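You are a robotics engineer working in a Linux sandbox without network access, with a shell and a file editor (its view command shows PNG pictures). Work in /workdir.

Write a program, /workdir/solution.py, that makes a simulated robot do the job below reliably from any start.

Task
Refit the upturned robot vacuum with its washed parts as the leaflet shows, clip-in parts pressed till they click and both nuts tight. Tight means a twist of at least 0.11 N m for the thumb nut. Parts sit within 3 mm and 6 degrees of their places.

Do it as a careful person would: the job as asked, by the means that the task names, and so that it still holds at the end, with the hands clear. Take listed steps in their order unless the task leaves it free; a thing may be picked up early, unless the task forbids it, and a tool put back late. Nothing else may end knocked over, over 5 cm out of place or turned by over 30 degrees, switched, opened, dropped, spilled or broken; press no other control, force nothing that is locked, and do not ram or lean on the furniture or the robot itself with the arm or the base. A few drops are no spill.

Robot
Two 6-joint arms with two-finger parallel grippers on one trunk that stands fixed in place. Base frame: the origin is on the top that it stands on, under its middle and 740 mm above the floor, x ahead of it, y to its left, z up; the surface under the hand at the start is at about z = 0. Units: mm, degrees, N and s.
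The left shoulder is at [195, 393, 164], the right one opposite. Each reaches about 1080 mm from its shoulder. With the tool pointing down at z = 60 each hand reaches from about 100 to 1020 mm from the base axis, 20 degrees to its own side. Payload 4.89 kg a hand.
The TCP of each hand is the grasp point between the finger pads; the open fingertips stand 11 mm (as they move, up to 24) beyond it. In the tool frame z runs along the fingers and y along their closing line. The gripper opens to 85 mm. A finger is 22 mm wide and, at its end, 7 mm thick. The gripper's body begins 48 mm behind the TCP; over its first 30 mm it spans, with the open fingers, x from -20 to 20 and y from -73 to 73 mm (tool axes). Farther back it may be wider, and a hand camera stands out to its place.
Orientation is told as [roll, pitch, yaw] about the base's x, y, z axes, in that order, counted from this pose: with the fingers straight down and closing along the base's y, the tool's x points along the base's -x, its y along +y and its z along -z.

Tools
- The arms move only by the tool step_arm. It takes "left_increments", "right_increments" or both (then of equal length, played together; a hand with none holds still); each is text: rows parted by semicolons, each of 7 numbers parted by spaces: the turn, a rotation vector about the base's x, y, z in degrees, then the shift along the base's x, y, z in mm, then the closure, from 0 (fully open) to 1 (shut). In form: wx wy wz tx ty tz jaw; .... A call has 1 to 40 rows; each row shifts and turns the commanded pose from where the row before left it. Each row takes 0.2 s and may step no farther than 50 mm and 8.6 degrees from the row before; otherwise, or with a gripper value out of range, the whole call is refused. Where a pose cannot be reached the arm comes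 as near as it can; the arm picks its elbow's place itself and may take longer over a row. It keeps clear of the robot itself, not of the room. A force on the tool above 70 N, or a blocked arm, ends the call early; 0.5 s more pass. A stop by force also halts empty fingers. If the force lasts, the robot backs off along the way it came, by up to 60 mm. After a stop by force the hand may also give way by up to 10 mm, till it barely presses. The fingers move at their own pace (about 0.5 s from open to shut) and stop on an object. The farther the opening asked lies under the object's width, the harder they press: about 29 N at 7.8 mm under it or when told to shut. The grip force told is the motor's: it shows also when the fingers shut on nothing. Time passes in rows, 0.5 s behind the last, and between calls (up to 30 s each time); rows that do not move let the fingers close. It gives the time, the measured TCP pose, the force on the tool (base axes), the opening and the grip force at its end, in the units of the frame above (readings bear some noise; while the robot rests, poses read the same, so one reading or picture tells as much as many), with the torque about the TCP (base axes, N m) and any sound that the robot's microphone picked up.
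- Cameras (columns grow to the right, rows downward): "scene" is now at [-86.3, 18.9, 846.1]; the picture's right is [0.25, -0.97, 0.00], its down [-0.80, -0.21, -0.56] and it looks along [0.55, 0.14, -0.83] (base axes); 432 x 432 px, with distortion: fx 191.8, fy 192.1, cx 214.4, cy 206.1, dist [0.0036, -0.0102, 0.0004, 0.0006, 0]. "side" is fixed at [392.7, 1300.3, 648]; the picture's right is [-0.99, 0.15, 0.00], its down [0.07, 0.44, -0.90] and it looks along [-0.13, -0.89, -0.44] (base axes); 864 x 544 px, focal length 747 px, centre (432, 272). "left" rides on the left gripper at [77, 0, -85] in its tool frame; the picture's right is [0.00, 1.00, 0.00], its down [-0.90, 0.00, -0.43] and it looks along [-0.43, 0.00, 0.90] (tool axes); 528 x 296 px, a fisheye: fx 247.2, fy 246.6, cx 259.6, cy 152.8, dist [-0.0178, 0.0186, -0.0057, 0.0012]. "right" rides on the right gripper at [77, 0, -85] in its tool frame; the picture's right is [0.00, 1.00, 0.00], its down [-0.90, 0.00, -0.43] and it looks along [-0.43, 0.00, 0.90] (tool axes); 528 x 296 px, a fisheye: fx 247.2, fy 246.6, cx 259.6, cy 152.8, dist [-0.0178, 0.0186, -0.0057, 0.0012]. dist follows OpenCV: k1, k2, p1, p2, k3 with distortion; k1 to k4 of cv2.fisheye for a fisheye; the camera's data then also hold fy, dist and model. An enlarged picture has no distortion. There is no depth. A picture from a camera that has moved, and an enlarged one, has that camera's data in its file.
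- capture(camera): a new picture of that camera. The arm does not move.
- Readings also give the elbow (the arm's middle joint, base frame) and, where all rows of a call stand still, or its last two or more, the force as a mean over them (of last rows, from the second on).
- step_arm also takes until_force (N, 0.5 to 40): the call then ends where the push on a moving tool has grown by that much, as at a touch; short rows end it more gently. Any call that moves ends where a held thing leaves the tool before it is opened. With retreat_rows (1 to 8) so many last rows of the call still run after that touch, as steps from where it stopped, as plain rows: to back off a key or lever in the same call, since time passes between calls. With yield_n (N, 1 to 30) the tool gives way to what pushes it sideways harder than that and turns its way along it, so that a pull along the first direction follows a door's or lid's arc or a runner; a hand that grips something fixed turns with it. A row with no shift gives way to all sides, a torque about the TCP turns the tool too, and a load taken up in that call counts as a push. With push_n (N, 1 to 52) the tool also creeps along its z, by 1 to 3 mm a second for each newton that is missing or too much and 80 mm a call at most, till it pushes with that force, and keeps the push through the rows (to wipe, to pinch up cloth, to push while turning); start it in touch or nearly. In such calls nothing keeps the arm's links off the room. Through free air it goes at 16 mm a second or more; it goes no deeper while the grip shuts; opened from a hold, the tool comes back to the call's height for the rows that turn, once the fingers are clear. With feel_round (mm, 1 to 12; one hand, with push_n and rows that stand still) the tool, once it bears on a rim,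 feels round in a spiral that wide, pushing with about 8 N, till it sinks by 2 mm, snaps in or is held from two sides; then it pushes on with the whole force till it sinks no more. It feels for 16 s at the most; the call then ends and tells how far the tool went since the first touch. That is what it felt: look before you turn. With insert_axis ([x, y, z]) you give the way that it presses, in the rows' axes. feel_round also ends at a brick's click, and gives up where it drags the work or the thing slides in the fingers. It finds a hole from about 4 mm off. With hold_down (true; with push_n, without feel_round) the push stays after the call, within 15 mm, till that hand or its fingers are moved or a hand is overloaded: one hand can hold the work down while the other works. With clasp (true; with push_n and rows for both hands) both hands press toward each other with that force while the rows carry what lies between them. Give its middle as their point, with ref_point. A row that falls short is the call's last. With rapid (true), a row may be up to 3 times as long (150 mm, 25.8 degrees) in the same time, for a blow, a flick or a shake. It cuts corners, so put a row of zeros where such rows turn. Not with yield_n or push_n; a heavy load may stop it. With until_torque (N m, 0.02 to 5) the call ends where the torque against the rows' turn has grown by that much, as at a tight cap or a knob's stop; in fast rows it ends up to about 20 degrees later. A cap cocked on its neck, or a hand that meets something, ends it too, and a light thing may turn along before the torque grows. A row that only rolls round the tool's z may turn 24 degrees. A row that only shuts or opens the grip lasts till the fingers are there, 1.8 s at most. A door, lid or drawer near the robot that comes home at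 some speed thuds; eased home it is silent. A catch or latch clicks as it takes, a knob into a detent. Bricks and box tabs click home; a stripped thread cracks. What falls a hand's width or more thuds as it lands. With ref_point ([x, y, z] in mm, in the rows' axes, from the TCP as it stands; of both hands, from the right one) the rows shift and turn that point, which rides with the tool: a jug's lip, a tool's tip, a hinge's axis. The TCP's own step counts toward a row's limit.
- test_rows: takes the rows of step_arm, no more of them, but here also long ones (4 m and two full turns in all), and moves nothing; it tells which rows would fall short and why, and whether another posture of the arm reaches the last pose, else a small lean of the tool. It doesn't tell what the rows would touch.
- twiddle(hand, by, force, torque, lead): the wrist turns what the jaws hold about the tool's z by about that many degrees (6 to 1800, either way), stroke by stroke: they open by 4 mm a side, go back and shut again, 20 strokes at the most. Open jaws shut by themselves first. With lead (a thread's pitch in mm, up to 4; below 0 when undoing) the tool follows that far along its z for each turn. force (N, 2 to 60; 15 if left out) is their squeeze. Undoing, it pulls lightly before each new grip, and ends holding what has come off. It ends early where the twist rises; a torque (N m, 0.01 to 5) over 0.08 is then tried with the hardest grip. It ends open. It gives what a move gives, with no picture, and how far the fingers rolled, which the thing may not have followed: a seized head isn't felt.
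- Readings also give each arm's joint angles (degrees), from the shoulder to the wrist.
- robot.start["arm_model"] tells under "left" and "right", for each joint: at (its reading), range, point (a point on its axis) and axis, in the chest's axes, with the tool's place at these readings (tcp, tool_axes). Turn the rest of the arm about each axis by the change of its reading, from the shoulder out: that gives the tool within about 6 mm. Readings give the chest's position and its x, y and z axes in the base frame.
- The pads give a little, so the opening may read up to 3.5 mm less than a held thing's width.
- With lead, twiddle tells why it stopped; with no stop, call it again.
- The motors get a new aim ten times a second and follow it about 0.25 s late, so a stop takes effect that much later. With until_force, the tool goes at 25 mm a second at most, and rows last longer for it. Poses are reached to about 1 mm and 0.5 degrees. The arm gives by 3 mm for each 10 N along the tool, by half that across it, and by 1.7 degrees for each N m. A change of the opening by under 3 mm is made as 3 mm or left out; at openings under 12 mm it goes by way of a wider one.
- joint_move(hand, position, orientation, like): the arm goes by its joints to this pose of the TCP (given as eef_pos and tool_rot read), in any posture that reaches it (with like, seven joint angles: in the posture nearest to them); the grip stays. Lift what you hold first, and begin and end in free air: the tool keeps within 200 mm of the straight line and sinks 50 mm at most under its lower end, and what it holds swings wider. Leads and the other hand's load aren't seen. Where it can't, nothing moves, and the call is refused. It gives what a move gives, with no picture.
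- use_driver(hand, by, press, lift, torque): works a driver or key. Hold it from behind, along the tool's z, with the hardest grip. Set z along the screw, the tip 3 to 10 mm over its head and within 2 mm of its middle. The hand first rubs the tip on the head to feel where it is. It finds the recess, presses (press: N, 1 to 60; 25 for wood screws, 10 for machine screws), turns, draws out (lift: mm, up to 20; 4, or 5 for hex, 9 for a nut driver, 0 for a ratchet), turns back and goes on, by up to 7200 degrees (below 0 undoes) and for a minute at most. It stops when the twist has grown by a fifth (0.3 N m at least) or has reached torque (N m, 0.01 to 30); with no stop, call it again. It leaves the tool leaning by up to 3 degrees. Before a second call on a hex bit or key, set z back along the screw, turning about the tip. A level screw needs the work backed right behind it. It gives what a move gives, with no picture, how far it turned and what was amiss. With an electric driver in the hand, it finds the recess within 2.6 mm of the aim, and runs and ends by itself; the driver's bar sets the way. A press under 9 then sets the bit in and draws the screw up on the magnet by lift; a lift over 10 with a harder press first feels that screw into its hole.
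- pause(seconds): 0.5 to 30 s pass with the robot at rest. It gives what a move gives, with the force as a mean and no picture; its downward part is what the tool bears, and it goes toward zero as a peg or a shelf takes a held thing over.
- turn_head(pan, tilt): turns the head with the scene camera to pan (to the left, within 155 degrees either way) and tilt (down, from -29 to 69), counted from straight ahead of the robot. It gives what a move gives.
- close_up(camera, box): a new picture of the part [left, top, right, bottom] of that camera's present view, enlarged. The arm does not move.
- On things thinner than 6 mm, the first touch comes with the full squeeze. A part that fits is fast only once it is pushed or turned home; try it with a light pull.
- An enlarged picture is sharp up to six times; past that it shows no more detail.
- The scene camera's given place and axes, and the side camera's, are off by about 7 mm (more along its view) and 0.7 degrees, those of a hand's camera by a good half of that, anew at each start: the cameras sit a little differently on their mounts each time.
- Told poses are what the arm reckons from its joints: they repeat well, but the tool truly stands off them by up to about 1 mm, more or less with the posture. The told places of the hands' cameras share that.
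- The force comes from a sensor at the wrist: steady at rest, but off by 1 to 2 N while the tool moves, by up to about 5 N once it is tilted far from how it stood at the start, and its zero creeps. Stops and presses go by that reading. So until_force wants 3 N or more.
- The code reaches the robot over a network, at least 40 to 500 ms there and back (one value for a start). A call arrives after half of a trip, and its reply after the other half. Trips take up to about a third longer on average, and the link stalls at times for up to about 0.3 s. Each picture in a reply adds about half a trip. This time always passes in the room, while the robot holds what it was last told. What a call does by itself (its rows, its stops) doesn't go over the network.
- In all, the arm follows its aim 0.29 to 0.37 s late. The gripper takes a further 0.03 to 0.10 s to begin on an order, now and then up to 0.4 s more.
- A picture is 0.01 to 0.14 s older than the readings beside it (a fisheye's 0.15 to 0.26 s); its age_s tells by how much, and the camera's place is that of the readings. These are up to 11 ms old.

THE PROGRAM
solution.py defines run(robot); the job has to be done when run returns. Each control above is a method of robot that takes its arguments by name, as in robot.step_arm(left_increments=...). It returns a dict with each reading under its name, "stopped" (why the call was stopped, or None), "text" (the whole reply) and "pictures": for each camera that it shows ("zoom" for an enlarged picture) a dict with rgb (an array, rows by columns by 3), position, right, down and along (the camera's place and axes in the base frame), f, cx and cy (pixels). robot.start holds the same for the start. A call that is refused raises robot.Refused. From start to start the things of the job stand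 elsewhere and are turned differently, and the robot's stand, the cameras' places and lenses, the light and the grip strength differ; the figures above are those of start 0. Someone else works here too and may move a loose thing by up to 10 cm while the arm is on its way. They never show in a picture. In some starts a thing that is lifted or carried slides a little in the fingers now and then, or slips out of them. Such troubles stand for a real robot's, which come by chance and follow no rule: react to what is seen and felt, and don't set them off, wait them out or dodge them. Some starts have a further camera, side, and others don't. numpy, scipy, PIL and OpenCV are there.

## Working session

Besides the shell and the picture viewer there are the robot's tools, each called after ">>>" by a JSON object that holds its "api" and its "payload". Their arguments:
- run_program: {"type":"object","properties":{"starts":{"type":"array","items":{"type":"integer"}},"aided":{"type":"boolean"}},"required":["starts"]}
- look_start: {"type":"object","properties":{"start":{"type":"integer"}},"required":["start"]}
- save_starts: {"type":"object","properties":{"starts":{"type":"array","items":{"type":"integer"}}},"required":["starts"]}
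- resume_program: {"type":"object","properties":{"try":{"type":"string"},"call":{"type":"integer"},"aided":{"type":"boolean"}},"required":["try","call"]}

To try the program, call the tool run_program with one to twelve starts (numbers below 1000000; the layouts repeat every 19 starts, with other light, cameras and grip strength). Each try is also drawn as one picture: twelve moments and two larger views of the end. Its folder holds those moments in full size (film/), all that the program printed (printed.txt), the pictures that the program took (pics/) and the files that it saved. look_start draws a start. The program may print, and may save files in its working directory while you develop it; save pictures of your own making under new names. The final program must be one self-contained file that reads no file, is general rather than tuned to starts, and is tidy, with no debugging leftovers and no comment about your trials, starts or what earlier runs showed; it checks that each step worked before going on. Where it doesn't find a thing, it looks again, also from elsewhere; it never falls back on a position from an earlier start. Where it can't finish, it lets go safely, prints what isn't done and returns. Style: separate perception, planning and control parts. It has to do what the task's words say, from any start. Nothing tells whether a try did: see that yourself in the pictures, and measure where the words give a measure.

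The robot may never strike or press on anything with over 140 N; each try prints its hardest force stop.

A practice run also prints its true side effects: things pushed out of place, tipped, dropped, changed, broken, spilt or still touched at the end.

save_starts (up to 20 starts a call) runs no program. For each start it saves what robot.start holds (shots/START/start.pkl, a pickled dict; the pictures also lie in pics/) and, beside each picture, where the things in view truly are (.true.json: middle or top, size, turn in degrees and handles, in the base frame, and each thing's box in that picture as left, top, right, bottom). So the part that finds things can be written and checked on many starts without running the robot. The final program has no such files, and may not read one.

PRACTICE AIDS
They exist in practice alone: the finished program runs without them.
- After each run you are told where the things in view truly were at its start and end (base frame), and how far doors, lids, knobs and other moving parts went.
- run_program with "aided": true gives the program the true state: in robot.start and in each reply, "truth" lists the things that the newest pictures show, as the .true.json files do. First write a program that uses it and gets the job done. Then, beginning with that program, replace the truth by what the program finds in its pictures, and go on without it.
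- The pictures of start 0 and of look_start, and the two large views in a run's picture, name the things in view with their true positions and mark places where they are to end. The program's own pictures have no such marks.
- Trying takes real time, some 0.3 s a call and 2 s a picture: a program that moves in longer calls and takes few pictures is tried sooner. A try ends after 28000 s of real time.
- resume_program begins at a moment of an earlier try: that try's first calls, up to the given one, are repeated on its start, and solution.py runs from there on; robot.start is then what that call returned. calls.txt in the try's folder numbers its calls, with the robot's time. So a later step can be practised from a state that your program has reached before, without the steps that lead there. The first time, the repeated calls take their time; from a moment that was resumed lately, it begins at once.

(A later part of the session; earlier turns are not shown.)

```bash
cd /workdir && cat src/40_planning.py src/50_control.py
```

```text
# ======================================================================================
# Planning
# ======================================================================================

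DOWN = spin(Y, 180)     # the tool with its fingers straight down, closing along y
CLEAR = 112.0           # fingers and parts travel with their lowest point this high
LOOKOUT = 72.0          # a part is looked at from this high over its grip
LEANS = (-25, 40)       # how far the tool may lean, close over a tray
FEET = {"left": np.array([60, 420]), "right": np.array([60, -420])}     # where the arms stand


def tool_pose(position, yaw=0.0, lean=0.0):
    """A lean tips the wrist away from the camera's side."""
    return shift(*position) @ spin(Z, yaw) @ spin(Y, lean) @ DOWN


def tool_yaw(pose):
    return np.degrees(np.arctan2(-pose[0, 1], pose[1, 1]))


def lean_of(pose):
    return np.degrees(np.arctan2(pose[2, 0], -pose[2, 2]))


def excess_lean(pose):
    return lean_of(pose) - np.clip(lean_of(pose), *LEANS)


def backed(tool, distance):
    """The tool drawn up, square to its closing line."""
    return shift(*distance * unit(Z - tool[2, 1] * tool[:3, 1])) @ tool


@dataclass
class Grasp:
    touch: Touch
    part: np.ndarray
    hold: np.ndarray    # the tool's pose in the part's frame

    @property
    def tool(self):
        return self.part @ self.hold


def touching(touch, turn=0.0, lean=0.0):
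    """The tool's pose, in a part's frame, that puts the fingertips at their place."""
    corner = 11 * abs(np.sin(np.radians(lean)))
    return tool_pose(touch.tip + corner * Z, touch.turn + turn, lean) @ shift(z=-fingertip(touch.width))


def symmetries(kind, pose):
    """The poses in which the part looks as it does in this one."""
    return [pose @ spin(Z, turn) for turn in np.arange(0, 360, kind.period or 30)]


def awkwardness(tool):
    """Grows with the tool's lean and as the camera swings away from the robot's side."""
    lean = np.degrees(np.arccos(np.clip(-tool[2, 2], -1, 1)))
    return lean + 0.05 * abs(tool_yaw(tool)) + 10 * (abs(tool_yaw(tool)) > 110)


def distinct(grasps):
    return list({tuple(np.round(grasp.tool, 2).ravel()): grasp for grasp in grasps}.values())


def tool_choices(kind, touch, pose):
    """Ways to put the fingertips at their place on a part, the easiest first."""
    grasps = [Grasp(touch, part, touching(touch, flip, lean))
              for part in symmetries(kind, pose) for flip in (0, 180) for lean in kind.leans]
    return sorted(distinct(grasps), key=lambda grasp: awkwardness(grasp.tool))


def clamping_choices(kind, pose):
    """Grasps that close along the line round which a part fell, at various leans."""
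    if not kind.period:
        pose = pose @ spin(Z, np.degrees(np.arctan2(pose[2, 1], pose[2, 0])))
    grasps = []
    for touch, part, flip in product(kind.clamps, symmetries(kind, pose), (0, 180)):
        square = tool_pose(touch.tip, touch.turn + flip)
        lean = lean_of(part @ square)
        if abs((part @ square)[2, 1]) < 0.5:
            grasps += [Grasp(touch, part, square @ spin(Y, other - lean) @ shift(z=6 - fingertip(touch.width)))
                       for other in {np.clip(lean, *LEANS), *LEANS, 0} if abs(other - lean) < abs(lean) + 20]
    return distinct(grasps)


def grip_choices(kind, pose, failed):
    """Grasps of a loose part, the easiest first; those like the tool's failed poses come later."""
    def cost(grasp):
        likeness = [(invert(tool) @ grasp.tool).diagonal()[:2] for tool in failed
                    if np.linalg.norm(tool[:3, 3] - grasp.tool[:3, 3]) < 30]
        return awkwardness(grasp.tool) + sum(30 * (x > 0.99) + 20 * y ** 2 for x, y in likeness)

    def righting(grasp):
        """Grows with the lean that stands the part up, most where that puts the camera under the tool."""
        lean = lean_of(grasp.hold)
        return 2 * abs(lean) + 200 * (lean < -55) + 100 * abs(grasp.tool[2, 1])

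    if kind.clamps and tilt(pose) > 20:
        return sorted(clamping_choices(kind, pose), key=lambda grasp: cost(grasp) + righting(grasp))
    return sorted(tool_choices(kind, kind.grip, pose), key=cost)


def seat_choices(kind, seat, held):
    """Poses of a held part at its seat, the easiest first; held is its pose in the tool's frame."""
    if kind.period:
        choices = symmetries(kind, seat)
    else:
        choices = [seat @ spin(Z, turn - tool_yaw(invert(held))) for turn in kind.turns]
    return sorted(choices, key=lambda pose: awkwardness(pose @ invert(held)))


def tipped(shape, goal, held):
    """The goal tipped as far as spares the tool too great a lean. Let go, the part drops back onto its foot.

    For a part that was gripped upside down, the tool has to lean nearly flat.
    """
    tool = goal @ invert(held)
    tip = excess_lean(tool)
    tip -= np.clip(tip - 45, 0, 35)
    return shift(*shape.footing(goal)) @ shape.resting(tool @ spin(Y, -tip) @ held)


def dragging_choices(kind, pose):
    """Tool poses that put the fingertips on top of a flat part, the easiest first."""
    point = carry(pose, np.array([8, 0, kind.push.tip[2]]))
    return [touching(Touch(point + offset * Y, yaw, 14), 0, lean)
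            for offset in (0, -15) for lean in (15, 30) for yaw in (-45, -30, -60, 0)]


def turned_like(kind, pose, other):
    """Of the poses in which the part looks the same, the one turned most like the other pose."""
    gap = heading(invert(pose) @ other)
    return pose @ spin(Z, gap - wrap(gap, kind.period) if kind.period else gap)


def centred(tool, grasp):
    """Where a part ends up when fingers shut on it: in their middle and square to them."""
    slack = (invert(tool) @ grasp.tool)[:3, 3]
    return tool @ shift(slack[0], 0, slack[2]) @ invert(grasp.hold)


def hovering(kind, goal, held):
    """The tool's pose from which the camera sees a held part and its seat."""
    tool = goal @ invert(held)
    return shift(*20 * unit(-tool[:3, 0] * [1, 1, 0])) @ raised(tool, max(CLEAR, kind.entry + 40) - goal[2, 3])


def lowest_tip(tool, opening):
    return carry(tool, np.array(grid((-11, 11), (0,), fingertip(opening))))[:, 2].min()


def sides_by_ease(point):
    """Both sides; the right one comes first unless only the left hand gets there upright."""
    upright = {side: 255 < np.linalg.norm(point[:2] - foot) < 870 for side, foot in FEET.items()}
    return ("left", "right") if upright["left"] and not upright["right"] else ("right", "left")


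def straight(start, goal, stride, swing, middle_yaw):
    """Poses on the way to the goal; the tool's yaw stays within half a turn of the middle yaw."""
    yaws = [middle_yaw + wrap(tool_yaw(pose) - middle_yaw) for pose in (start, goal)]
    first, last = (stepped(pose, np.r_[0, 0, 0, 0, 0, -yaw]) for pose, yaw in zip((start, goal), yaws))
    change = difference(first, last)
    turn = np.hypot(yaws[1] - yaws[0], np.linalg.norm(change[3:]))
    count = int(np.ceil(max(np.linalg.norm(change[:3]) / stride, turn / swing, 1)))
    return [stepped(stepped(first, t * change), np.r_[0, 0, 0, 0, 0, yaws[0] + t * (yaws[1] - yaws[0])])
            for t in np.arange(1, count + 1) / count]


def over_and_down(start, goal, hang):
    """Corners of a way that crosses above everything; hang is how far things reach below the TCP."""
    height = CLEAR + hang
    if np.linalg.norm(goal[:2, 3] - start[:2, 3]) < 8 and np.abs(difference(start, goal)[3:]).max() < 8:
        return [goal]
    up, over = (raised(pose, max(0.0, height - pose[2, 3])) for pose in (start, goal))
    return [pose for pose, low in ((up, start), (over, goal)) if low[2, 3] < height] + [goal]


def tool_by_joints(model, chest, joints):
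    """The tool's pose for these joint angles."""
    pose = np.eye(4)
    for angle, at, point, axis in zip(joints, model["at"], model["point"], model["axis"]):
        pose = pose @ shift(*point) @ spin(np.array(axis), angle - at) @ invert(shift(*point))
    tool = shift(*model["tcp"])
    tool[:3, :3] = Rotation.from_matrix(np.array(model["tool_axes"]).T).as_matrix()
    return shift(*chest) @ pose @ tool
# ======================================================================================
# Control
# ======================================================================================

WIDEST = 85.0


class Setback(Exception):
    """Something did not go as planned; the step may be tried again."""


class Hand:
    """One arm with its gripper and its camera."""

    def __init__(self, robot, side):
        self.robot, self.side, self.reply = robot, side, robot.start
        self.aim, self.opening = self.pose, WIDEST      # what the arm and the fingers were last told
        self.middle_yaw = 45 if side == "right" else -45
        self.model, self.chest = robot.start["arm_model"][side], robot.start["chest position"]
        self.lens = robot.start["pictures"][side]
        self.socket = invert(self.pose) @ camera_pose(self.lens)
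        self.mount = None           # the camera's error on its socket, once measured
        self.load, self.clicks = None, 0

    def reading(self, name):
        return self.reply[f"{self.side}_{name}"]

    @property
    def pose(self):
        roll, pitch, yaw = self.reading("tool_rot")
        return shift(*self.reading("eef_pos")) @ spin(Z, yaw) @ spin(Y, pitch) @ spin(X, roll) @ DOWN

    @property
    def width(self):
        return self.reading("grip_width")

    @property
    def gripping(self):
        return self.reading("grip_force") > 1.5 and self.width > 2.5

    @property
    def hang(self):
        """How far the load reaches below the TCP. Empty fingers allow for a part astray on the vacuum."""
        return self.load.hang if self.load else 55.0

    @property
    def pinch(self):
        """The tool's frame, moved out to where the fingertips hold a part."""
        return self.pose @ shift(z=fingertip(self.width) - 5)

    def _way(self, corners, stride, swing):
        poses = [self.aim]
        for corner in corners:
            poses += straight(poses[-1], corner, stride, swing, self.middle_yaw)
        return poses[1:]

    def _rows(self, poses, opening):
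        aim, rows, closure = self.aim, [], np.clip(1 - opening / WIDEST, 0, 1)
        for pose in poses:
            step = np.round(difference(aim, pose), 1)
            aim = stepped(aim, step)
            rows.append(" ".join(f"{v:.1f}" for v in (*step[3:], *step[:3])) + f" {closure:.3f}")
        return {f"{self.side}_increments": "; ".join(rows)}, aim

    def _hear(self, reply):
        self.reply = reply
        self.clicks += any(sound in reply.get("heard", "") for sound in ("snap", "click"))
        stopped = reply["stopped"] or ("out of reach" if "hand out of reach" in reply["text"] else None)
        if stopped:
            self.aim = self.pose
        return stopped

    def play(self, poses, **options):
        """Goes through the poses, one in each row. Returns why it was stopped, if it was."""
        false_alarms = 0
        while poses:
            rows, aim = self._rows(poses[:40], self.opening)
            reply = self.robot.step_arm(**rows, **options)
            self.aim = aim
            stopped = self._hear(reply)
            if self.load and not self.gripping:
                raise Setback(f"the {self.load.kind.name} slipped out of the fingers")
            if not stopped:
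                poses = poses[40:]
            elif "left the tool" in stopped and false_alarms < 5:
                false_alarms += 1
                row = min(int(re.search(r"row (\d+)", stopped + " row 1").group(1)), len(poses) - 1)
                poses = self._way([poses[row]], 10, 4) + poses[row + 1:]
            else:
                return stopped
        return None

    def can_go(self, corners, opening=None):
        rows, _ = self._rows(self._way(corners, 1000, 45), self.opening if opening is None else opening)
        return "fall short" not in self.robot.test_rows(**rows)["text"]

    def go(self, *corners, stride=35):
        """Moves through free air and comes to rest."""
        way = self._way(corners, stride, 8)
        stopped = self.play(way + way[-1:] * 2)
        if stopped or np.linalg.norm(self.reading("wrist_force")) > 15:
            raise Setback(f"the {self.side} hand was stopped on its way")
        if np.abs(difference(self.pose, corners[-1])).max() > 12:
            raise Setback(f"the {self.side} hand fell short of its goal")
        self.trim(0.8, 0.4)

    def trim(self, distance, angle):
        """Takes out what the tool stands off its aim by more than this."""
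        goal = self.aim
        for _ in range(2):
            error = difference(self.aim, self.pose)
            error *= np.abs(error) > np.repeat([distance, angle], 3)
            if error.any():
                self.aim = stepped(self.aim, error)
                self.play(self._way([goal], 10, 4) + [goal])

    def rise(self, height, stride=8):
        self.go(raised(self.aim, height), stride=stride)

    def retreat(self):
        """Rises to the travelling height from wherever the tool has come to stand."""
        for _ in range(3):
            self.aim = self.pose
            gap = CLEAR + self.hang - self.aim[2, 3]
            if gap > 2:
                way = self._way([raised(self.aim, gap)], 12, 8)
                self.play(way + way[-1:] * 2)
        self.aim = self.pose

    def slide(self, goal):
        """Moves slowly, in touch with something."""
        self.play(self._way([goal], 5, 8))

    def route(self, goal):
        return over_and_down(self.aim, goal, self.hang)

    def travel(self, goal):
        self.go(*self.route(goal))

    def feel(self, legs, force):
        """Moves on by legs of (goal, stride) till the push has grown by the force. Tells whether it did."""
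        poses = [self.aim]
        for goal, stride in legs:
            poses += straight(poses[-1], goal, stride, 3, self.middle_yaw)
        stopped = self.play(poses[1:], until_force=force)
        if stopped:
            here = self.pose[:3, 3]
            nearest = min(poses, key=lambda pose: np.linalg.norm(pose[:3, 3] - here))
            along = unit(poses[-1][:3, 3] - poses[0][:3, 3])
            self.aim = shift(*along * ((here - nearest[:3, 3]) @ along)) @ nearest
        return stopped is not None

    def press(self, force, way):
        """Presses straight down, over this way and the arm's give at the most."""
        return self.feel([(raised(self.aim, -way - 0.5 * force), 1)], force)

    def feel_round(self):
        """Circles on a rim, pressing lightly, till what is held sinks in."""
        self.play([self.aim] * 2, push_n=8, feel_round=2.5, insert_axis=[0, 0, -1])
        self.aim = self.pose

    def twiddle(self, torque, lead):
        """Screws on what lies between the fingers, for a while. Returns why it was stopped, if it was."""
        stopped = self._hear(self.robot.twiddle(hand=self.side, by=1800, force=15, torque=torque, lead=lead))
        self.aim, self.opening = self.pose, self.width
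        return stopped

    def spread(self, opening):
        self.opening = opening
        self.play([self.aim] * 2)

    def swing(self, joints):
        """Goes to a posture along a straight line of joint angles."""
        now = np.array(self.reading("joint angles"))
        poses = [tool_by_joints(self.model, self.chest, now + t * (joints - now)) for t in np.linspace(0, 1, 31)]
        offset = difference(poses[0], self.aim)
        self.play(self._way([stepped(pose, offset) for pose in poses[1:]], 45, 8))
        self.aim = self.pose

    def gaze(self, point, distance, yaw, lean):
        """The tool's pose from which the camera sees the point clear of the fingers."""
        tool = tool_pose(ORIGIN, yaw, lean)
        return shift(*(point - carry(tool @ self.socket, distance * unit(Z - 0.12 * Y)))) @ tool

    def look(self, point, span):
        """An enlarged picture of what lies within the span round the point."""
        x, y, z = carry(invert(self.pose @ self.socket), point)
        distance, lens = np.linalg.norm([x, y, z]), self.lens
        middle = (lens["cx"], lens["cy"]) + lens["f"] * np.arctan2(np.hypot(x, y), z) * unit(np.array([x, y]))
        half = max(44, lens["f"] * np.arctan2(span, distance))
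        limit = np.array(lens["rgb"].shape[1::-1]) - 1
        box = np.r_[np.clip(middle - half, 0, limit - 88), np.clip(middle + half, 88, limit)]
        picture = self.robot.close_up(camera=self.side, box=[int(v) for v in box])["pictures"]["zoom"]
        mount = np.zeros(6) if self.mount is None else self.mount
        return View(picture, mount, distance, [(hand_shape(self.width), self.pose)])


class Crew:
    """Both hands. One works at a time while the other is folded away over the trunk."""

    READY = {"left": tool_pose((400, 450, 330)), "right": tool_pose((400, -450, 330))}
    READY_JOINTS = np.array([-28, -25, 0, 112, 87, 90, -28])
    AWAY_JOINTS = np.array([75, -45, 0, 90, 45, 90, 0])

    def __init__(self, robot):
        self.hands = {side: Hand(robot, side) for side in ("left", "right")}
        self.active, self.away = self.hands["left"], None

    def call(self, side):
        """The hand of that side, with the other one out of its way."""
        hand, other = self.hands[side], self.active
        if hand is not other:
            other.travel(self.READY[other.side])
            other.swing(self.AWAY_JOINTS)
            if hand is self.away:
                hand.swing(self.READY_JOINTS)
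            self.active, self.away = hand, other
        return hand
```

```bash
cd /workdir && cat src/55_scout.py
```

```text
# ======================================================================================
# Looking round: where to take pictures, and what they have shown so far
# ======================================================================================

MIDDLE = np.array([340, 70, 0])     # of the bench before the robot
ZONES = {"left": np.array([350, 380, TRAY]), "right": np.array([350, -250, TRAY])}      # either side of it
OUTLOOKS = ((55 * X, 370), (-60 * X, 270), (130 * X, 270))      # over a zone: where to look, and from how far


@dataclass
class Load:
    """A part in the fingers. Its poses are given in the tool's frame."""
    kind: Kind
    touch: Touch
    shape: Shape
    gripped: np.ndarray     # as the fingers shut
    support: float          # how well it showed then
    held: np.ndarray        # when last seen
    hang: float             # how far it reaches below the TCP

    @property
    def has_shifted(self):
        return np.abs(difference(self.gripped, self.held)).max() > 2.5


class Scout:
    def __init__(self, crew):
        self.crew = crew
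        self.vacuum, self.fitted = None, []
        self.overviews, self.visited, self.followed = {}, [], []
        self.wary = False       # whether the present part may have fallen over

    @property
    def hand(self):
        return self.crew.active

    @property
    def body(self):
        """The vacuum's shape with what has been fitted so far."""
        shape = vacuum_shape()
        for kind, seat in self.fitted:
            shape.add(kind.shape, np.array(seat), TOP + 0.5, 0.3)
        return shape

    def overlook(self, point, distance, span, postures=((0, 20), (0, 0), (90, 0), (-90, 0), (90, -15), (45, 0))):
        """A picture of the point from the first of the yaws and leans that the hand reaches."""
        for yaw, lean in postures:
            pose = self.hand.gaze(point, distance, yaw, lean)
            farther = shift(*15 * unit(pose[:3, 3] - (*FEET[self.hand.side], 0))) @ pose
            if self.hand.can_go(self.hand.route(pose) + [farther]):
                self.hand.travel(pose)
                return self.hand.look(point, span)
        return None

    # ---- the vacuum

    def find_vacuum(self):
        for distance, offset in ((330, 0 * Y), (380, 60 * Y + 6 * Z), (380, -60 * Y - 6 * Z)):
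            view = self.overlook(MIDDLE + offset + TOP * Z, distance, 320)
            fits = search(view, self.body, 360, MIDDLE + offset, 160, 1) if view else []
            if fits and fits[0].support > 0.5:
                self.vacuum = raised(level(fits[0].pose), -fits[0].pose[2, 3])
                return fits[0]
        raise Setback("the vacuum is not to be seen")

    def calibrate(self):
        """Measures how the hand's camera sits, by looking at the vacuum from all round."""
        body, views, poses = self.body, [], []
        for yaw, lean, distance in ((-80, 0, 190), (-60, 25, 240), (0, 25, 170), (60, 25, 240), (80, 0, 190)):
            view = self.overlook(carry(self.vacuum, TOP * Z), distance, 130, [(yaw, lean)])
            fits = [refine(view, body, rough.pose, np.array([20, 20, 20, 1, 1, 5]))
                    for height in (range(-12, 13, 4) if view else ())
                    for rough in search(view, body, 0, np.r_[self.vacuum[:2, 3], height], 25, 1, heading(self.vacuum))]
            fit = max(fits, key=lambda fit: fit.support, default=NOTHING)
            if fit.support > 0.65:
                views.append(view)
                poses.append(fit.pose)
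        if len(views) >= 3:
            mount, vacuum, strays = calibrate(views, poses, body)
            if strays < 1.5:
                self.hand.mount, self.vacuum = mount, vacuum
                return
        self.find_vacuum()
        raise Setback(f"the {self.hand.side} camera's views of the vacuum disagree")

    def anchor(self, seat, load=None):
        """Finds the vacuum anew in a picture of a seat below the hand."""
        view = self.hand.look(carry(self.vacuum, np.array([*seat[:2], TOP + 25])), 115)
        if load:
            view.blockers.append((load.shape, self.hand.pose @ load.held))
        fit = refine(view, self.body, self.vacuum, np.array([20, 20, 0.5, 0.05, 0.05, 5]))
        if fit.support > 0.55:
            self.vacuum = level(fit.pose)
        return fit

    # ---- loose parts

    def survey(self, side, outlook=OUTLOOKS[0]):
        point, distance = ZONES[side] + outlook[0], outlook[1]
        self.hand.opening = WIDEST
        view = self.overlook(point, distance, 0.86 * distance)
        if view is None:
            self.crew.call(side).opening = WIDEST
            view = self.overlook(point, distance, 0.86 * distance)
        if view:
            self.overviews[side] = view
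            self.visited = [(kind, point) for kind, point in self.visited if np.abs(point - ZONES[side]).max() > 240]

    def is_loose(self, kind, fit):
        """Whether it lies on the vacuum unfitted, or else clear of it and of the leaflet that stands behind it."""
        place = kind.shape.footing(fit.pose)
        x, y, z = place - self.vacuum[:3, 3]
        fitted = any(other is kind and np.linalg.norm(carry(self.vacuum, np.array(seat)) - place) < 25
                     for other, seat in self.fitted)
        return (np.hypot(x, y) > 160) == (z < 20) and (x < 180 or abs(y) > 230) and not fitted

    def promise(self, kind, fit):
        """What a fit in an overview is worth: nothing if visited since, and less each time that it was followed."""
        def count(places):
            return sum(other is kind and np.linalg.norm(point - fit.pose[:3, 3]) < 20 for other, point in places)

        return 0 if count(self.visited) or not self.is_loose(kind, fit) else fit.quality * 0.8 ** count(self.followed)

    def remembered(self, kind):
        """The greatest promise that the overviews hold for the part, and its fit."""
        fits = [fit for side, view in self.overviews.items()
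                for fit in search(view, kind.shape, kind.period, ZONES[side], 200)]
        return max(((self.promise(kind, fit), fit) for fit in fits), key=itemgetter(0), default=(0, NOTHING))

    def rough_place(self, kind):
        promise, fit = self.remembered(kind)
        for outlook, side in product(OUTLOOKS, ZONES):
            if promise < 0.48:
                self.survey(side, outlook)
                promise, fit = max((promise, fit), self.remembered(kind), key=itemgetter(0))
        if promise < 0.3:
            raise Setback(f"the {kind.name} is not to be seen")
        self.followed.append((kind, fit.pose[:3, 3]))
        return fit.pose

    def sightings(self, view, kind, centre, reach):
        """Credible fits of the part in a close view. Lying on its side, it has to show better than upright."""
        fits = [fit for fit in search(view, kind.shape, kind.period, centre, reach) if fit.support > 0.68]
        if kind is BRUSH:       # one edge of a tuft may be taken for the other
            fits = [fit_seated(view, kind.shape, fit.pose, (-12, 0, 12)) for fit in fits]
        if self.wary and not any(fit.support > 0.93 for fit in fits):
            fits += [fit for fallen in kind.falls
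                     for fit in search(view, kind.shape, 360, centre, reach, 3, fallen=fallen)
                     if fit.support > 0.77 and fit.amount > 28 and tilt(fit.pose) > 4
                     and kind.shape.footing(fit.pose)[2] > -1.5]
        return [fit for fit in fits if fit.quality > kind.proof and self.is_loose(kind, fit)]

    def spot(self, kind, pose):
        """Looks for the part where it is expected, then in all that the camera sees from here."""
        def merit(fit):
            lies_as_before = tilt(pose) > 4 and tilt(invert(pose) @ fit.pose) < 15
            return fit.merit * (1.1 if lies_as_before else 1)

        self.visited.append((kind, pose[:3, 3]))
        centre = kind.shape.footing(pose)
        centre[2] = TRAY if centre[2] < 20 else centre[2]
        near, fits = 40 if self.wary else 25, []
        for span, reach in ((kind.shape.radius + near + 15, near), (220, 130)):
            if not any(fit.support > 0.85 or not self.wary for fit in fits):
                fits += self.sightings(self.hand.look(centre + 15 * Z, span), kind, centre, reach)
        return max(fits, key=merit, default=None)

    # ---- parts in the fingers

    def look_at_fingers(self, kind, pose):
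        return self.hand.look(carry(pose, kind.grip.tip[2] / 2 * Z), kind.shape.radius + 18)

    def check_grip(self, kind, grasp):
        """The load, if the part shows between the shut fingers much as expected; a fallen one may be hidden."""
        hand = self.hand
        expected, shape = centred(hand.pose, grasp), kind.squeezed(grasp.touch, hand.width)
        spreads = np.array([2, 2, 0.4, 0.1, 0.1, 1]) if tilt(grasp.part) < 1 else np.full(6, 2.0)
        fit = refine(self.look_at_fingers(kind, expected), shape, expected, spreads, reaches=FINE)
        if fit.support < 0.55:
            if grasp.touch is kind.grip:
                return None
            fit = Fit(expected, 0.7, 0)
        held = invert(hand.pose) @ fit.pose
        return Load(kind, grasp.touch, shape, held, fit.support, held, hand.pose[2, 3] - shape.footing(expected)[2])

    def check_load(self, load):
        """Compares the part in the fingers with how it looked at first, and notes where it has slid to."""
        tool, pinch = self.hand.pose, self.hand.pinch
        expected = tool @ load.gripped
        view = self.look_at_fingers(load.kind, expected)
        fit = fit_slid(view, load.shape, expected, pinch)
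        if fit.support < load.support - 0.12:
            fit = max(fit, fit_swung(view, load.shape, expected, pinch),
                      key=lambda other: other.support + 0.1 * (other is fit))
        change = difference(expected, fit.pose)
        load.held = invert(tool) @ stepped(expected, change / 2 if np.abs(change).max() < 1.0 else change)
        return fit

    def check_seat(self, kind, pose):
        """Fits the part near this pose on the vacuum. A brush may have swivelled on its stud."""
        view = self.hand.look(pose[:3, 3] * [1, 1, 0] + TOP * Z, kind.shape.radius + 35)
        sunk = kind.floor - 10 if kind.floor < LEDGE else TOP + 0.5
        shape = Shape().add(kind.shape, np.zeros(3), sunk - pose[2, 3], 1.0)
        shape.spots = kind.shape.spots
        return fit_seated(view, shape, pose, range(-60, 60, 5) if kind is BRUSH else (0,))
```

```bash
cd /workdir && cat src/60_job.py
```

```text
# ======================================================================================
# The job
# ======================================================================================

TOUCH, PRESS = 6, 38        # forces to feel for a seat and to press a clip home
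TIGHT, PITCH = 0.16, 1.25   # a thumb nut's twist in N m, and its thread
NUDGES = ((0, 0), (0, 0), (0, 0.8), (0, -0.8), (0.8, 0), (-0.8, 0),     # of one aim at a seat after another
          (0.9, 0.9), (-0.9, -0.9), (0.9, -0.9), (-0.9, 0.9))
ATTEMPTS = 6


class Job:
    def __init__(self, robot):
        self.troubles = (Setback, robot.Refused)
        self.crew = Crew(robot)
        self.scout = Scout(self.crew)
        self.turn_to_next()

    def turn_to_next(self):
        self.home = None        # where the present part lay on its tray
        self.leads = []         # where to look for it first
        self.failed = []        # the tool's poses in grips on it that failed
        self.resting = None     # its seat, while it may be in its guide
        self.clicks = 0         # heard before it went in
        self.scout.wary = False

    @property
    def hand(self):
        return self.crew.active

    @property
    def load(self):
        return self.hand.load

    def call(self, side):
        hand = self.crew.call(side)
        if hand.mount is None:
            self.scout.calibrate()
        return hand

    # ---- taking

    def reach_for(self, kind, pose):
        """The easiest grasp of the part that the hand reaches."""
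        for grasp in grip_choices(kind, pose, self.failed):
            tool = grasp.tool
            way = self.hand.route(backed(tool, LOOKOUT)) + [tool, raised(tool, CLEAR - pose[2, 3])]
            if self.hand.can_go(way, grasp.touch.width + 10):
                return grasp
        return None

    def drag_closer(self, kind, pose):
        """Draws a flat part out from beside the left arm's foot till it can be gripped."""
        hand = self.hand
        pose = max(symmetries(kind, pose), key=lambda p: p[:2, 0] @ (p[:2, 3] - FEET["left"]))
        distance = next((d for d in (25, 40, 58) if self.reach_for(kind, pose @ shift(d - 6))), 62)
        pull = shift(*distance * pose[:3, 0])
        for tool in dragging_choices(kind, pose):
            if hand.can_go(hand.route(raised(tool, 50)) + [raised(tool, -3), pull @ tool], 14):
                hand.opening = 14
                hand.travel(raised(tool, 50))
                if hand.feel([(raised(tool, 8), 5), (raised(tool, -6), 1)], 3):
                    hand.play([raised(hand.aim, -2.5)] * 2)
                    hand.slide(pull @ hand.aim)
                inward = shift(*50 * unit(FEET[hand.side] - hand.aim[:2, 3]))
                hand.go(raised(hand.aim, 50), inward @ raised(hand.aim, 100), stride=15)
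                return pull @ pose
        return pose

    def plan_take(self, kind, pose):
        for side in sides_by_ease(pose[:3, 3]):
            self.call(side)
            grasp = self.reach_for(kind, pose)
            if not grasp and kind is COVER and side == "right" and tilt(pose) < 4:
                grasp = self.reach_for(kind, self.drag_closer(kind, pose))
            if grasp:
                return grasp
        raise Setback(f"no hand reaches the {kind.name}")

    def grip(self, kind, grasp):
        """Goes down round the part, shuts the fingers and lifts it a little, if they hold it."""
        hand, tool, width = self.hand, grasp.tool, grasp.touch.width
        hand.opening = width + 10
        hand.feel([(backed(tool, 55), 5), (backed(tool, 6), 5), (tool, 3), (tool, 1)], 5)
        if self.height_over(tool) < 3.5:
            hand.spread(width - (14 if kind.soft else 9))
            if hand.gripping and -(16 if kind.soft else 3) < hand.width - width < 2.5:
                hand.load = self.scout.check_grip(kind, grasp)
            if hand.load and not hand.feel([(backed(tool, 20), 5)], 12):
                return
            hand.load = None
            hand.spread(width + 10)
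        self.failed.append(tool)
        self.scout.wary = True
        hand.go(backed(hand.aim, LOOKOUT - self.height_over(tool)), stride=15)

    def approach(self, kind, pose):
        """Looks at the part from over its grip. If it lies as was thought, grips it; else returns how it lies."""
        grasp = self.plan_take(kind, pose)
        hand, width = self.hand, grasp.touch.width
        hand.opening = max(width + 12, 60)
        hand.travel(backed(grasp.tool, LOOKOUT))
        fit = self.scout.spot(kind, grasp.part)
        if fit is None:
            return None
        planned = grasp.part
        grasp.part = turned_like(kind, level(fit.pose) if tilt(fit.pose) < 4 else fit.pose, planned)
        if np.abs(difference(planned, grasp.part)).max() < 15:
            if self.home is None:
                upright = shift(*planned[:2, 3], TRAY) @ spin(Z, heading(planned))
                self.home = upright if tilt(planned) > 4 else grasp.part
            if hand.can_go([backed(grasp.tool, 55), grasp.tool], width + 10):
                self.grip(kind, grasp)
        return grasp.part

    def is_fit_to_place(self, load):
        """A part that had fallen over is first stood up, unless it cannot stand."""
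        slant = load.kind.slant
        return load.touch is load.kind.grip or (slant and LEANS[0] - 5 < lean_of(invert(load.held)) < slant)

    def take(self, kind):
        pose = None
        for _ in range(10):
            if pose is None:
                pose = self.leads.pop(0) if self.leads else self.scout.rough_place(kind)
            failures = len(self.failed)
            pose = self.approach(kind, pose)
            if self.load and not self.is_fit_to_place(self.load):
                self.put_back()
                pose = None
            if self.load:
                return
            if len(self.failed) > failures and len(self.failed) % 3 == 0:
                break
        raise Setback(f"the {kind.name} could not be gripped")

    # ---- placing

    def reach_with_load(self, goals):
        """The first of these poses of the load that the hand reaches."""
        load = self.load
        for goal in goals:
            way = self.hand.route(hovering(load.kind, goal, load.held)) + [goal @ invert(load.held)]
            if self.hand.can_go(way):
                return goal
        return None

    def line_up(self, seat):
        """Carries the load over its seat and looks at both. Returns the pose that it is to end in."""
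        hand, load, scout = self.hand, self.load, self.scout
        for _ in range(3):
            goal = self.reach_with_load(seat_choices(load.kind, scout.vacuum @ shift(*seat), load.held))
            if goal is None:
                raise Setback(f"the {hand.side} hand does not reach the seat of the {load.kind.name}")
            on_vacuum = invert(scout.vacuum) @ goal
            hand.travel(hovering(load.kind, goal, load.held))
            if scout.check_load(load).support < 0.55:
                raise Setback(f"the {load.kind.name} does not show in the fingers")
            if scout.anchor(seat, load).support > 0.55:
                return scout.vacuum @ on_vacuum
            scout.find_vacuum()
        raise Setback("the vacuum does not show below the hand")

    def height_over(self, tool):
        return self.hand.pose[2, 3] - tool[2, 3]

    def lower(self, goal):
        """Lowers the load into its seat, as far as the fingers can go. Tells whether it is in its guide."""
        hand, kind = self.hand, self.load.kind
        tool, depth = goal @ invert(self.load.held), kind.entry - goal[2, 3]
        above = raised(tool, depth + 6)
        if hand.feel([(above, 5), (above, 1), (above, 1)], TOUCH):
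            return False
        hand.trim(0.4, 0.4)
        short = kind.floor + 0.7 - lowest_tip(tool, hand.width)
        end = short if short > 1 else -4
        legs = [(max(depth - 5, end), 1.5), (max(min(4, depth - 5), end), 3), (end, 1.5)]
        touched = hand.feel([(raised(tool, height), stride) for height, stride in legs], 3.5 if kind.soft else TOUCH)
        if (kind.clips or kind is NUT) and touched and self.height_over(tool) > kind.guided:
            hand.feel_round()
        if kind.clips and kind is not GUARD and short <= 1 and self.height_over(tool) < kind.guided:
            hand.press(PRESS, self.height_over(tool) + 2)
        return hand.clicks > self.clicks or self.height_over(tool) < kind.guided

    def put_in(self, seat):
        hand, load = self.hand, self.load
        for nudge in NUDGES:
            self.resting, self.clicks = self.line_up(seat), hand.clicks
            if self.lower(shift(*nudge) @ self.resting):
                return
            self.resting = None
            hand.rise(15)
            if load.has_shifted:
                break
        raise Setback(f"the {load.kind.name} does not go in")

    def let_go(self, touch):
        self.hand.load = None
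        self.hand.spread(touch.width + 6)
        self.hand.rise(30)

    def put_back(self):
        """Stands the load on its tray again, to be gripped afresh."""
        hand, load = self.hand, self.load
        self.scout.check_load(load)
        for goal in (tipped(load.shape, goal, load.held) for goal in seat_choices(load.kind, self.home, load.held)):
            if self.load and self.reach_with_load([goal]) is not None:
                tool = goal @ invert(load.held)
                hand.travel(hovering(load.kind, goal, load.held))
                hand.feel([(raised(tool, 70), 5), (raised(tool, 12), 5), (raised(tool, -6), 1.5)], 3.5)
                if self.height_over(tool) < 20:
                    self.let_go(load.touch)
                    self.leads = [self.home]
                hand.retreat()

    # ---- making fast

    def hover_over(self, kind, touch, pose, height):
        """Brings the fingertips to that height over their place on a part. Returns the tool's pose there."""
        hand = self.hand
        for tool in (grasp.tool for grasp in tool_choices(kind, touch, pose)):
            if hand.can_go(hand.route(raised(tool, height)) + [tool], touch.width):
                hand.opening = touch.width
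                hand.travel(raised(tool, height))
                return tool
        raise Setback(f"the {hand.side} hand does not reach the seat of the {kind.name}")

    def push_home(self, kind, force):
        """Pushes on a part in its guide with the fingertips. Returns how high it then stands over its seat."""
        hand = self.hand
        tool = self.hover_over(kind, kind.push, self.resting, max(kind.guided + 10, 25))
        hand.feel([(raised(tool, 8), 4), (raised(tool, -6), 1.5)], min(force, TOUCH))
        if force > TOUCH and -4 < self.height_over(tool) < kind.guided + 3:
            hand.press(force, self.height_over(tool) + 4)
        height = self.height_over(tool)
        hand.rise(30)
        return height

    def tighten(self):
        """Screws down the nut that stands on its stud."""
        hand = self.hand
        if not self.load:
            height = self.push_home(NUT, TOUCH)
            if not -3 < height < NUT.guided + 1:
                self.resting = None
                raise Setback("the thumb nut is not on its stud")
            tool = self.hover_over(NUT, Touch(NUT.grip.tip, 0, 33), raised(self.resting, height), 30)
            hand.feel([(tool, 3)], TOUCH)
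        hand.load, stopped = None, None
        for _ in range(6):
            if not stopped and lowest_tip(hand.pose, NUT.grip.width) > self.resting[2, 3] - 1:
                stopped = hand.twiddle(TIGHT, PITCH)
        self.let_go(NUT.grip)
        if "torque" not in (stopped or "") or abs(self.push_home(NUT, TOUCH)) > 2.5:
            raise Setback("the thumb nut is not tight")

    def press_in(self, kind):
        """Presses a clip-in part till it clicks."""
        for force in (PRESS, 40, 40):
            if self.hand.clicks == self.clicks:
                self.push_home(kind, force)
        if self.hand.clicks == self.clicks:
            self.resting, self.leads = None, [self.resting]
            raise Setback(f"the {kind.name} does not click")

    def settle(self, kind):
        """Makes sure by touch and by sight that a part which only lies in its seat is home."""
        height = self.push_home(kind, 3.5 if kind.soft else TOUCH)
        if height > 2:
            height = self.push_home(kind, 20)
        self.hand.opening = 70
        self.hand.rise(30, 35)
        fit = self.scout.check_seat(kind, self.resting)
        felt = height < 2.5 and (fit.colour > 0.3 if kind.soft else height > -2.5)      # fingertips sink into foam
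        if not felt or fit.support < 0.4 or np.abs(difference(self.resting, fit.pose)).max() > 3:
            self.resting, self.leads = None, [fit.pose] if fit.support > 0.6 else []
            raise Setback(f"the {kind.name} is not in its seat")

    def secure(self, kind):
        if kind is NUT:
            return self.tighten()
        if self.load:
            self.let_go(self.load.touch)
        return self.press_in(kind) if kind.clips else self.settle(kind)

    # ---- the whole

    def recover(self):
        """Lifts the hand clear after a setback, and frees it of its load."""
        hand, scout = self.hand, self.scout
        scout.wary = True
        if self.load and not hand.gripping:
            over_vacuum = np.linalg.norm(hand.pose[:2, 3] - scout.vacuum[:2, 3]) < 150
            below = shift(*hand.pose[:2, 3], TOP if over_vacuum else TRAY) @ spin(Z, heading(self.home))
            just_lifted = np.linalg.norm(hand.pose[:2, 3] - self.home[:2, 3]) < 100
            self.leads = [self.home, below] if just_lifted else [below, self.home]
            hand.load, self.resting, scout.overviews = None, None, {}
        if not self.load:
            hand.spread(hand.width + 8)
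        if self.failed and not self.leads:
            self.leads = [self.home]
        hand.retreat()
        if self.load:
            self.resting = None
            self.put_back()

    def persist(self, step, *arguments):
        trouble = None
        for _ in range(ATTEMPTS):
            try:
                if trouble:
                    self.recover()
                return step(*arguments)
            except self.troubles as setback:
                trouble = setback
        raise Setback(trouble)

    def begin(self):
        self.scout.survey("left")
        self.crew.call("right")
        self.scout.survey("right")
        self.scout.find_vacuum()
        self.call("right")

    def fit(self, kind, seat):
        """Takes up the work on a part from where it stands."""
        if self.resting is None:
            if not self.load:
                self.take(kind)
            self.put_in(seat)
        self.secure(kind)
        self.scout.fitted.append((kind, seat))
        self.turn_to_next()

    def withdraw(self):
        """Sets down what is still held, and takes the hand clear."""
        hand = self.hand
        if self.load:
            hand.feel([(raised(hand.aim, self.load.hang - hand.aim[2, 3] - 5), 4)], 3.5)
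            self.let_go(self.load.touch)
        hand.retreat()
        hand.travel(Crew.READY[hand.side])


def run(robot):
    job = Job(robot)
    try:
        job.persist(job.begin)
        for kind, seat in LEAFLET:
            job.persist(job.fit, kind, seat)
    except Setback as trouble:
        undone = ", ".join(kind.name for kind, _ in LEAFLET[len(job.scout.fitted):])
        print(f"Stopped because {trouble}. Not fitted: {undone}.")
    try:
        if job.load:
            job.persist(job.recover)
        job.persist(job.withdraw)
    except Setback as trouble:
        print(f"The hands are not clear: {trouble}.")
```

```bash
cd /workdir && rm -rf src_v6 && cp -r src src_v6 && cat ed.py build.py dev.py hooks.py run1.py mkresume.py t_tray.py && ls runs | tail -30
```

```text
def sub(f,a,b):
    s=open(f).read(); assert s.count(a)==1,(f,a,s.count(a)); open(f,'w').write(s.replace(a,b))
def between(f,a,b,new):
    s=open(f).read(); i=s.index(a); j=s.index(b,i) if b else len(s); open(f,'w').write(s[:i]+new+s[j:])
G,M,P,L,C,S,J=['/workdir/src/'+n for n in ('10_geometry.py','20_models.py','30_perception.py','40_planning.py','50_control.py','55_scout.py','60_job.py')]
import glob,sys
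parts=[open(f).read().strip() for f in sorted(glob.glob('/workdir/src/*.py'))]
text='\n\n\n'.join(parts)+'\n'
open('/workdir/core.py','w').write(text)
for extra in sys.argv[1:]: text+='\n\n'+open('/workdir/'+extra).read()
if len(sys.argv)>1 or 'def run(' in text: open('/workdir/solution.py','w').write(text)
import pickle, traceback, functools, sys
np.set_printoptions(precision=2, suppress=True, linewidth=170)
_DEV = []; _print = print
def print(*a, **k):
    if not _DEV: _DEV.append(open("dev.txt", "w"))
    _print(*a, file=_DEV[0], flush=True)
    if a and str(a[0]).startswith(("Stopped", "The hands", "  SETBACK", "END", "Not")): _print(*[str(x)[:160] for x in a])
_N = [0]; JOB = []; SPY = []
def brief(p): return np.r_[p[:3, 3], heading(p)].round(1)
def note(label, fit):
    _N[0] += 1
    if fit is None or not hasattr(fit, "view"):
        print("  [-] %s nothing" % label); return
    view, shape, pose = fit.view, fit.shape, fit.seen
    print("  [%d] %s %s tilt %.1f s%.2f n%.0f c%.2f" % (_N[0], label, brief(pose), tilt(pose), fit.support, fit.amount, fit.colour))
    im = np.ascontiguousarray((255 * (view.image[..., ::-1] / 255.) ** .75).astype(np.uint8))
    t = Trace(view, shape, pose, .8); seen = invert(view.camera) @ pose
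    if len(t.points):
        ok = (np.abs(t.misfit(seen)) < .35 + .6 / t.scale) & (t.weights > .05)
        for u, o in zip(view.pixels(carry(seen, t.points)), ok):
            cv2.circle(im, tuple(int(a * 16) for a in u), 18, (0, 255, 0) if o else (255, 0, 255), -1, cv2.LINE_AA, 4)
    cv2.putText(im, "%d %s s%.2f c%.2f" % (_N[0], label, fit.support, fit.colour), (3, im.shape[0] - 8), 0, .55, (0, 255, 255), 1)
    cv2.imwrite("n%03d.jpg" % _N[0], im)
    pickle.dump(dict(label=label, pic=view.serial, camera=view.camera, scale=view.scale, pose=pose, hand=view.hand_state, support=fit.support,
                     fitted=len(JOB[0].scout.fitted), vacuum=JOB[0].scout.vacuum), open("n%03d.pkl" % _N[0], "wb"))
_refine = refine; LAST = []
def refine(view, shape, *a, **k):
    fit = _refine(view, shape, *a, **k); fit.view, fit.shape, fit.seen = view, shape, fit.pose; LAST[:] = LAST[-3:] + [fit]; return fit
_search = search; SEARCHED = []
def search(*a, **k):
    SEARCHED[:] = _search(*a, **k); return list(SEARCHED)
_calibrate = calibrate
def calibrate(views, poses, shape):
    r = _calibrate(views, poses, shape); print("  mount", r[0].round(2), "vacuum", brief(r[1]), "strays", round(r[2], 2), "views", len(views)); return r
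def hook(cls, name, after=None, before=None):
    f = getattr(cls, name)
    @functools.wraps(f)
    def g(self, *a, **k):
        if before: before(self, *a, **k)
        try: r = f(self, *a, **k)
        except Setback as e:
            if not hasattr(e, "told"): e.told = 1; print("  SETBACK in %s #%d: %s" % (name, SPY[0].count, e))
            raise
        if after: after(self, r, *a, **k)
        return r
    setattr(cls, name, g)
def _seen(self, v, *a): v.serial = self.robot.count; v.hand_state = (self.side, self.width, self.pose)
hook(Hand, "look", _seen)
def snapshot(label, hand=None):
    hand = hand or JOB[0].hand
    v = hand.look(carry(hand.pose, 100 * Z), 250); f = Fit(np.eye(4), 0, 0); f.view, f.shape, f.seen = v, NUT.shape, np.eye(4); note(label, f)
class Spy:
    def __init__(s, robot, start=None): s.robot, s.start, s.count, s.log = robot, start or robot.start, 0, open("log.txt", "w"); s.Refused = robot.Refused; SPY.append(s); s.last = s.start
    def __getattr__(s, name):
        def call(**kw):
            r = getattr(s.robot, name)(**kw); s.count += 1
            side = JOB[0].hand.side if JOB else "right"; other = "left" if side == "right" else "right"
            text = " | ".join(l for l in r["text"].split("\n") if not l.startswith((other, "chest", "head ")))
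            s.log.write("#%d %s %s\n   -> %s\n" % (s.count, name, {k: (v if len(str(v)) < 150 else "%d rows .. %s" % (v.count(";") + 1, v[-50:])) for k, v in kw.items()}, text)); s.log.flush()
            if "time" in r: s.last = r
            if r.get("stopped") and "as much as was asked" not in r["stopped"]: print("  STOPPED #%d" % s.count, r["stopped"])
            if r.get("heard"): print("  HEARD #%d" % s.count, r["heard"])
            return r
        return call
hook(Scout, "find_vacuum", lambda s, r: note("vacuum", r))
hook(Scout, "calibrate")
hook(Scout, "survey", before=lambda s, side, *a: print("  survey", side, a, "#%d" % SPY[0].count))
hook(Scout, "remembered", lambda s, r, kind: note("rough " + kind.name, r[1]))
hook(Scout, "rough_place")
hook(Scout, "spot", lambda s, r, kind, pose: note(("spot " if r else "MISSED ") + kind.name, r or (SEARCHED[0] if SEARCHED else None)))
hook(Scout, "anchor", lambda s, r, *a: note("anchor", r))
def _grip(s, r, kind, grasp):
    fit = LAST[-1]; expected = centred(s.hand.pose, grasp)
    note(("gripped " if r else "NOT GRIPPED ") + kind.name, fit)
    print("   width", s.hand.width, "grip", s.hand.reading("grip_force"), "vs expected", difference(invert(s.hand.pose) @ expected, invert(s.hand.pose) @ fit.seen))
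hook(Scout, "check_grip", _grip)
def _load(s, r, load):
    note("held " + load.kind.name, r)
    print("   slide", difference(load.gripped, invert(s.hand.pose) @ r.pose), "width", s.hand.width, "SLID" if np.abs(difference(load.gripped, load.held)).max() > 1 else "")
hook(Scout, "check_load", _load)
def _seat(s, r, kind, pose): note("seated " + kind.name, r); print("   off", difference(pose, r.pose))
hook(Scout, "check_seat", _seat)
REF = [np.eye(4)]
def state(h): return "#%d" % SPY[0].count, difference(REF[0], h.pose).round(1), h.reading("wrist_force"), h.width
def _setref(s, goal): REF[0] = goal @ invert(s.load.held)
hook(Job, "lower", lambda s, r, goal: print("  lower ->", r), _setref)
def _gref(s, kind, grasp): REF[0] = grasp.tool; print("  grip by", s.hand.side, "yaw %.0f lean %.0f" % (tool_yaw(REF[0]), 180 - tilt(REF[0])), "#%d" % SPY[0].count)
hook(Job, "grip", lambda s, r, *a: s.load or print("  GRIP FAILED", *state(s.hand)), _gref)
hook(Hand, "feel", lambda s, r, legs, force: r and print("    feel", force, r, *state(s)))
hook(Hand, "feel_round", lambda s, r: print("    FEEL_ROUND", *state(s), s.reply["text"].split("\n")[-2:]))
hook(Hand, "twiddle", lambda s, r, *a: print("    twiddle", r, *state(s)))
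hook(Job, "push_home", lambda s, r, *a: print("  pushed to %.1f" % r))
hook(Job, "drag_closer", lambda s, r, kind, pose: print("  DRAG", brief(pose), brief(r)))
hook(Job, "put_back", lambda s, r: snapshot("put back"), before=lambda s: print("  PUT BACK"))
for _n in ("take", "put_in", "secure", "line_up", "tighten", "begin"): hook(Job, _n)
hook(Job, "recover", before=lambda s: (print("  RECOVER", brief(s.hand.pose), "t=%.1f" % SPY[0].last["time"]), snapshot("trouble")))
def _fit(s, kind, seat):
    print("==", kind.name, seat, "#%d" % SPY[0].count, "t=%.0f" % SPY[0].last["time"])
hook(Job, "fit", before=_fit)
_init = Job.__init__
def _newinit(s, robot): JOB.append(s); _init(s, robot)
Job.__init__ = _newinit
def _final(s):
    if s.load: return
    s.hand.opening = WIDEST
    view = s.scout.overlook(carry(s.scout.vacuum, TOP * Z), 300, 170)
    cv2.imwrite("final.jpg", view.image[..., ::-1].astype(np.uint8))
    print("END fitted", len(s.scout.fitted), "t=%.0f" % SPY[0].last["time"])
hook(Job, "withdraw", before=_final)
_run = run
def run(robot): _run(Spy(robot))
"""mkresume.py START RUNDIR SIDE NFITTED BODYFILE"""
import sys,pickle,re,numpy as np
start,run,side,n,body=sys.argv[1:6]
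s=pickle.load(open(f'shots/{start}/start.pkl','rb'))
def plain(v):
    if isinstance(v,dict): return {k:plain(x) for k,x in v.items() if k not in('rgb','text','truth')}
    if isinstance(v,np.ndarray): return v.tolist()
    if isinstance(v,(list,tuple)): return [plain(x) for x in v]
    return v.item() if hasattr(v,'item') else v
base=plain(s); base['pictures']={k:base['pictures'][k] for k in('left','right')}
ms=re.findall(r'mount \[(.*?)\] vacuum \[(.*?)\]',open(run+'/dev.txt').read())
mounts=[[float(x) for x in m[0].split()] for m in ms]; vac=[float(x) for x in ms[0][1].split()]
open('resume.py','w').write(f'''BASE = {base!r}
for _s in ("left", "right"): BASE["pictures"][_s]["rgb"] = np.zeros((296, 528, 3))
def run(robot):
    spy = Spy(robot, BASE); job = Job(spy); spy.last = robot.start
    for h, m in zip(("right", "left"), {mounts!r}): job.crew.hands[h].mount = np.array(m)
    for h in job.crew.hands.values(): h.reply = robot.start; h.aim = h.pose; h.opening = h.width
    job.crew.active = job.crew.hands["{side}"]; job.crew.away = job.crew.hands["{'left' if side=='right' else 'right'}"]
    job.scout.vacuum = shift({vac[0]}, {vac[1]}, 0) @ spin(Z, {vac[3]}); job.scout.fitted = list(LEAFLET[:{n}])
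'''+''.join('    '+l for l in open(body)))
from dbg import *
V=[v for n,r,v in notes('runs/031_start62','rough thumb nut') if n==94]+[v for n,r,v in notes('runs/031_start62','rough (battery pack|dust cup)')]
ims=[]
for v in V:
    # top view at height 12
    xs=np.arange(120,600,0.8); cy=420 if v is not V[2] else -200; ys=np.arange(cy+200,cy-200,-0.8)
    P=np.dstack([*np.meshgrid(xs,ys),np.full((len(ys),len(xs)),14.)])
    px=v.pixels(carry(invert(v.camera),P.reshape(-1,3))).reshape(len(ys),len(xs),2).astype(np.float32)
    im=cv2.remap(v.image,px[...,0],px[...,1],cv2.INTER_CUBIC)[...,::-1].clip(0,255).astype(np.uint8); ims.append(im)
cv2.imwrite('m.png',np.hstack(ims))
029_start45
029_start46
029_start47
029_start48
029_start49
030_start40
030_start50
030_start51
030_start52
030_start53
030_start54
030_start55
030_start56
030_start57
030_start58
030_start59
030_start60
031_start61
031_start62
031_start63
031_start64
031_start65
031_start66
031_start67
031_start68
031_start69
031_start75
031_start77
031_start88
033_start62
```

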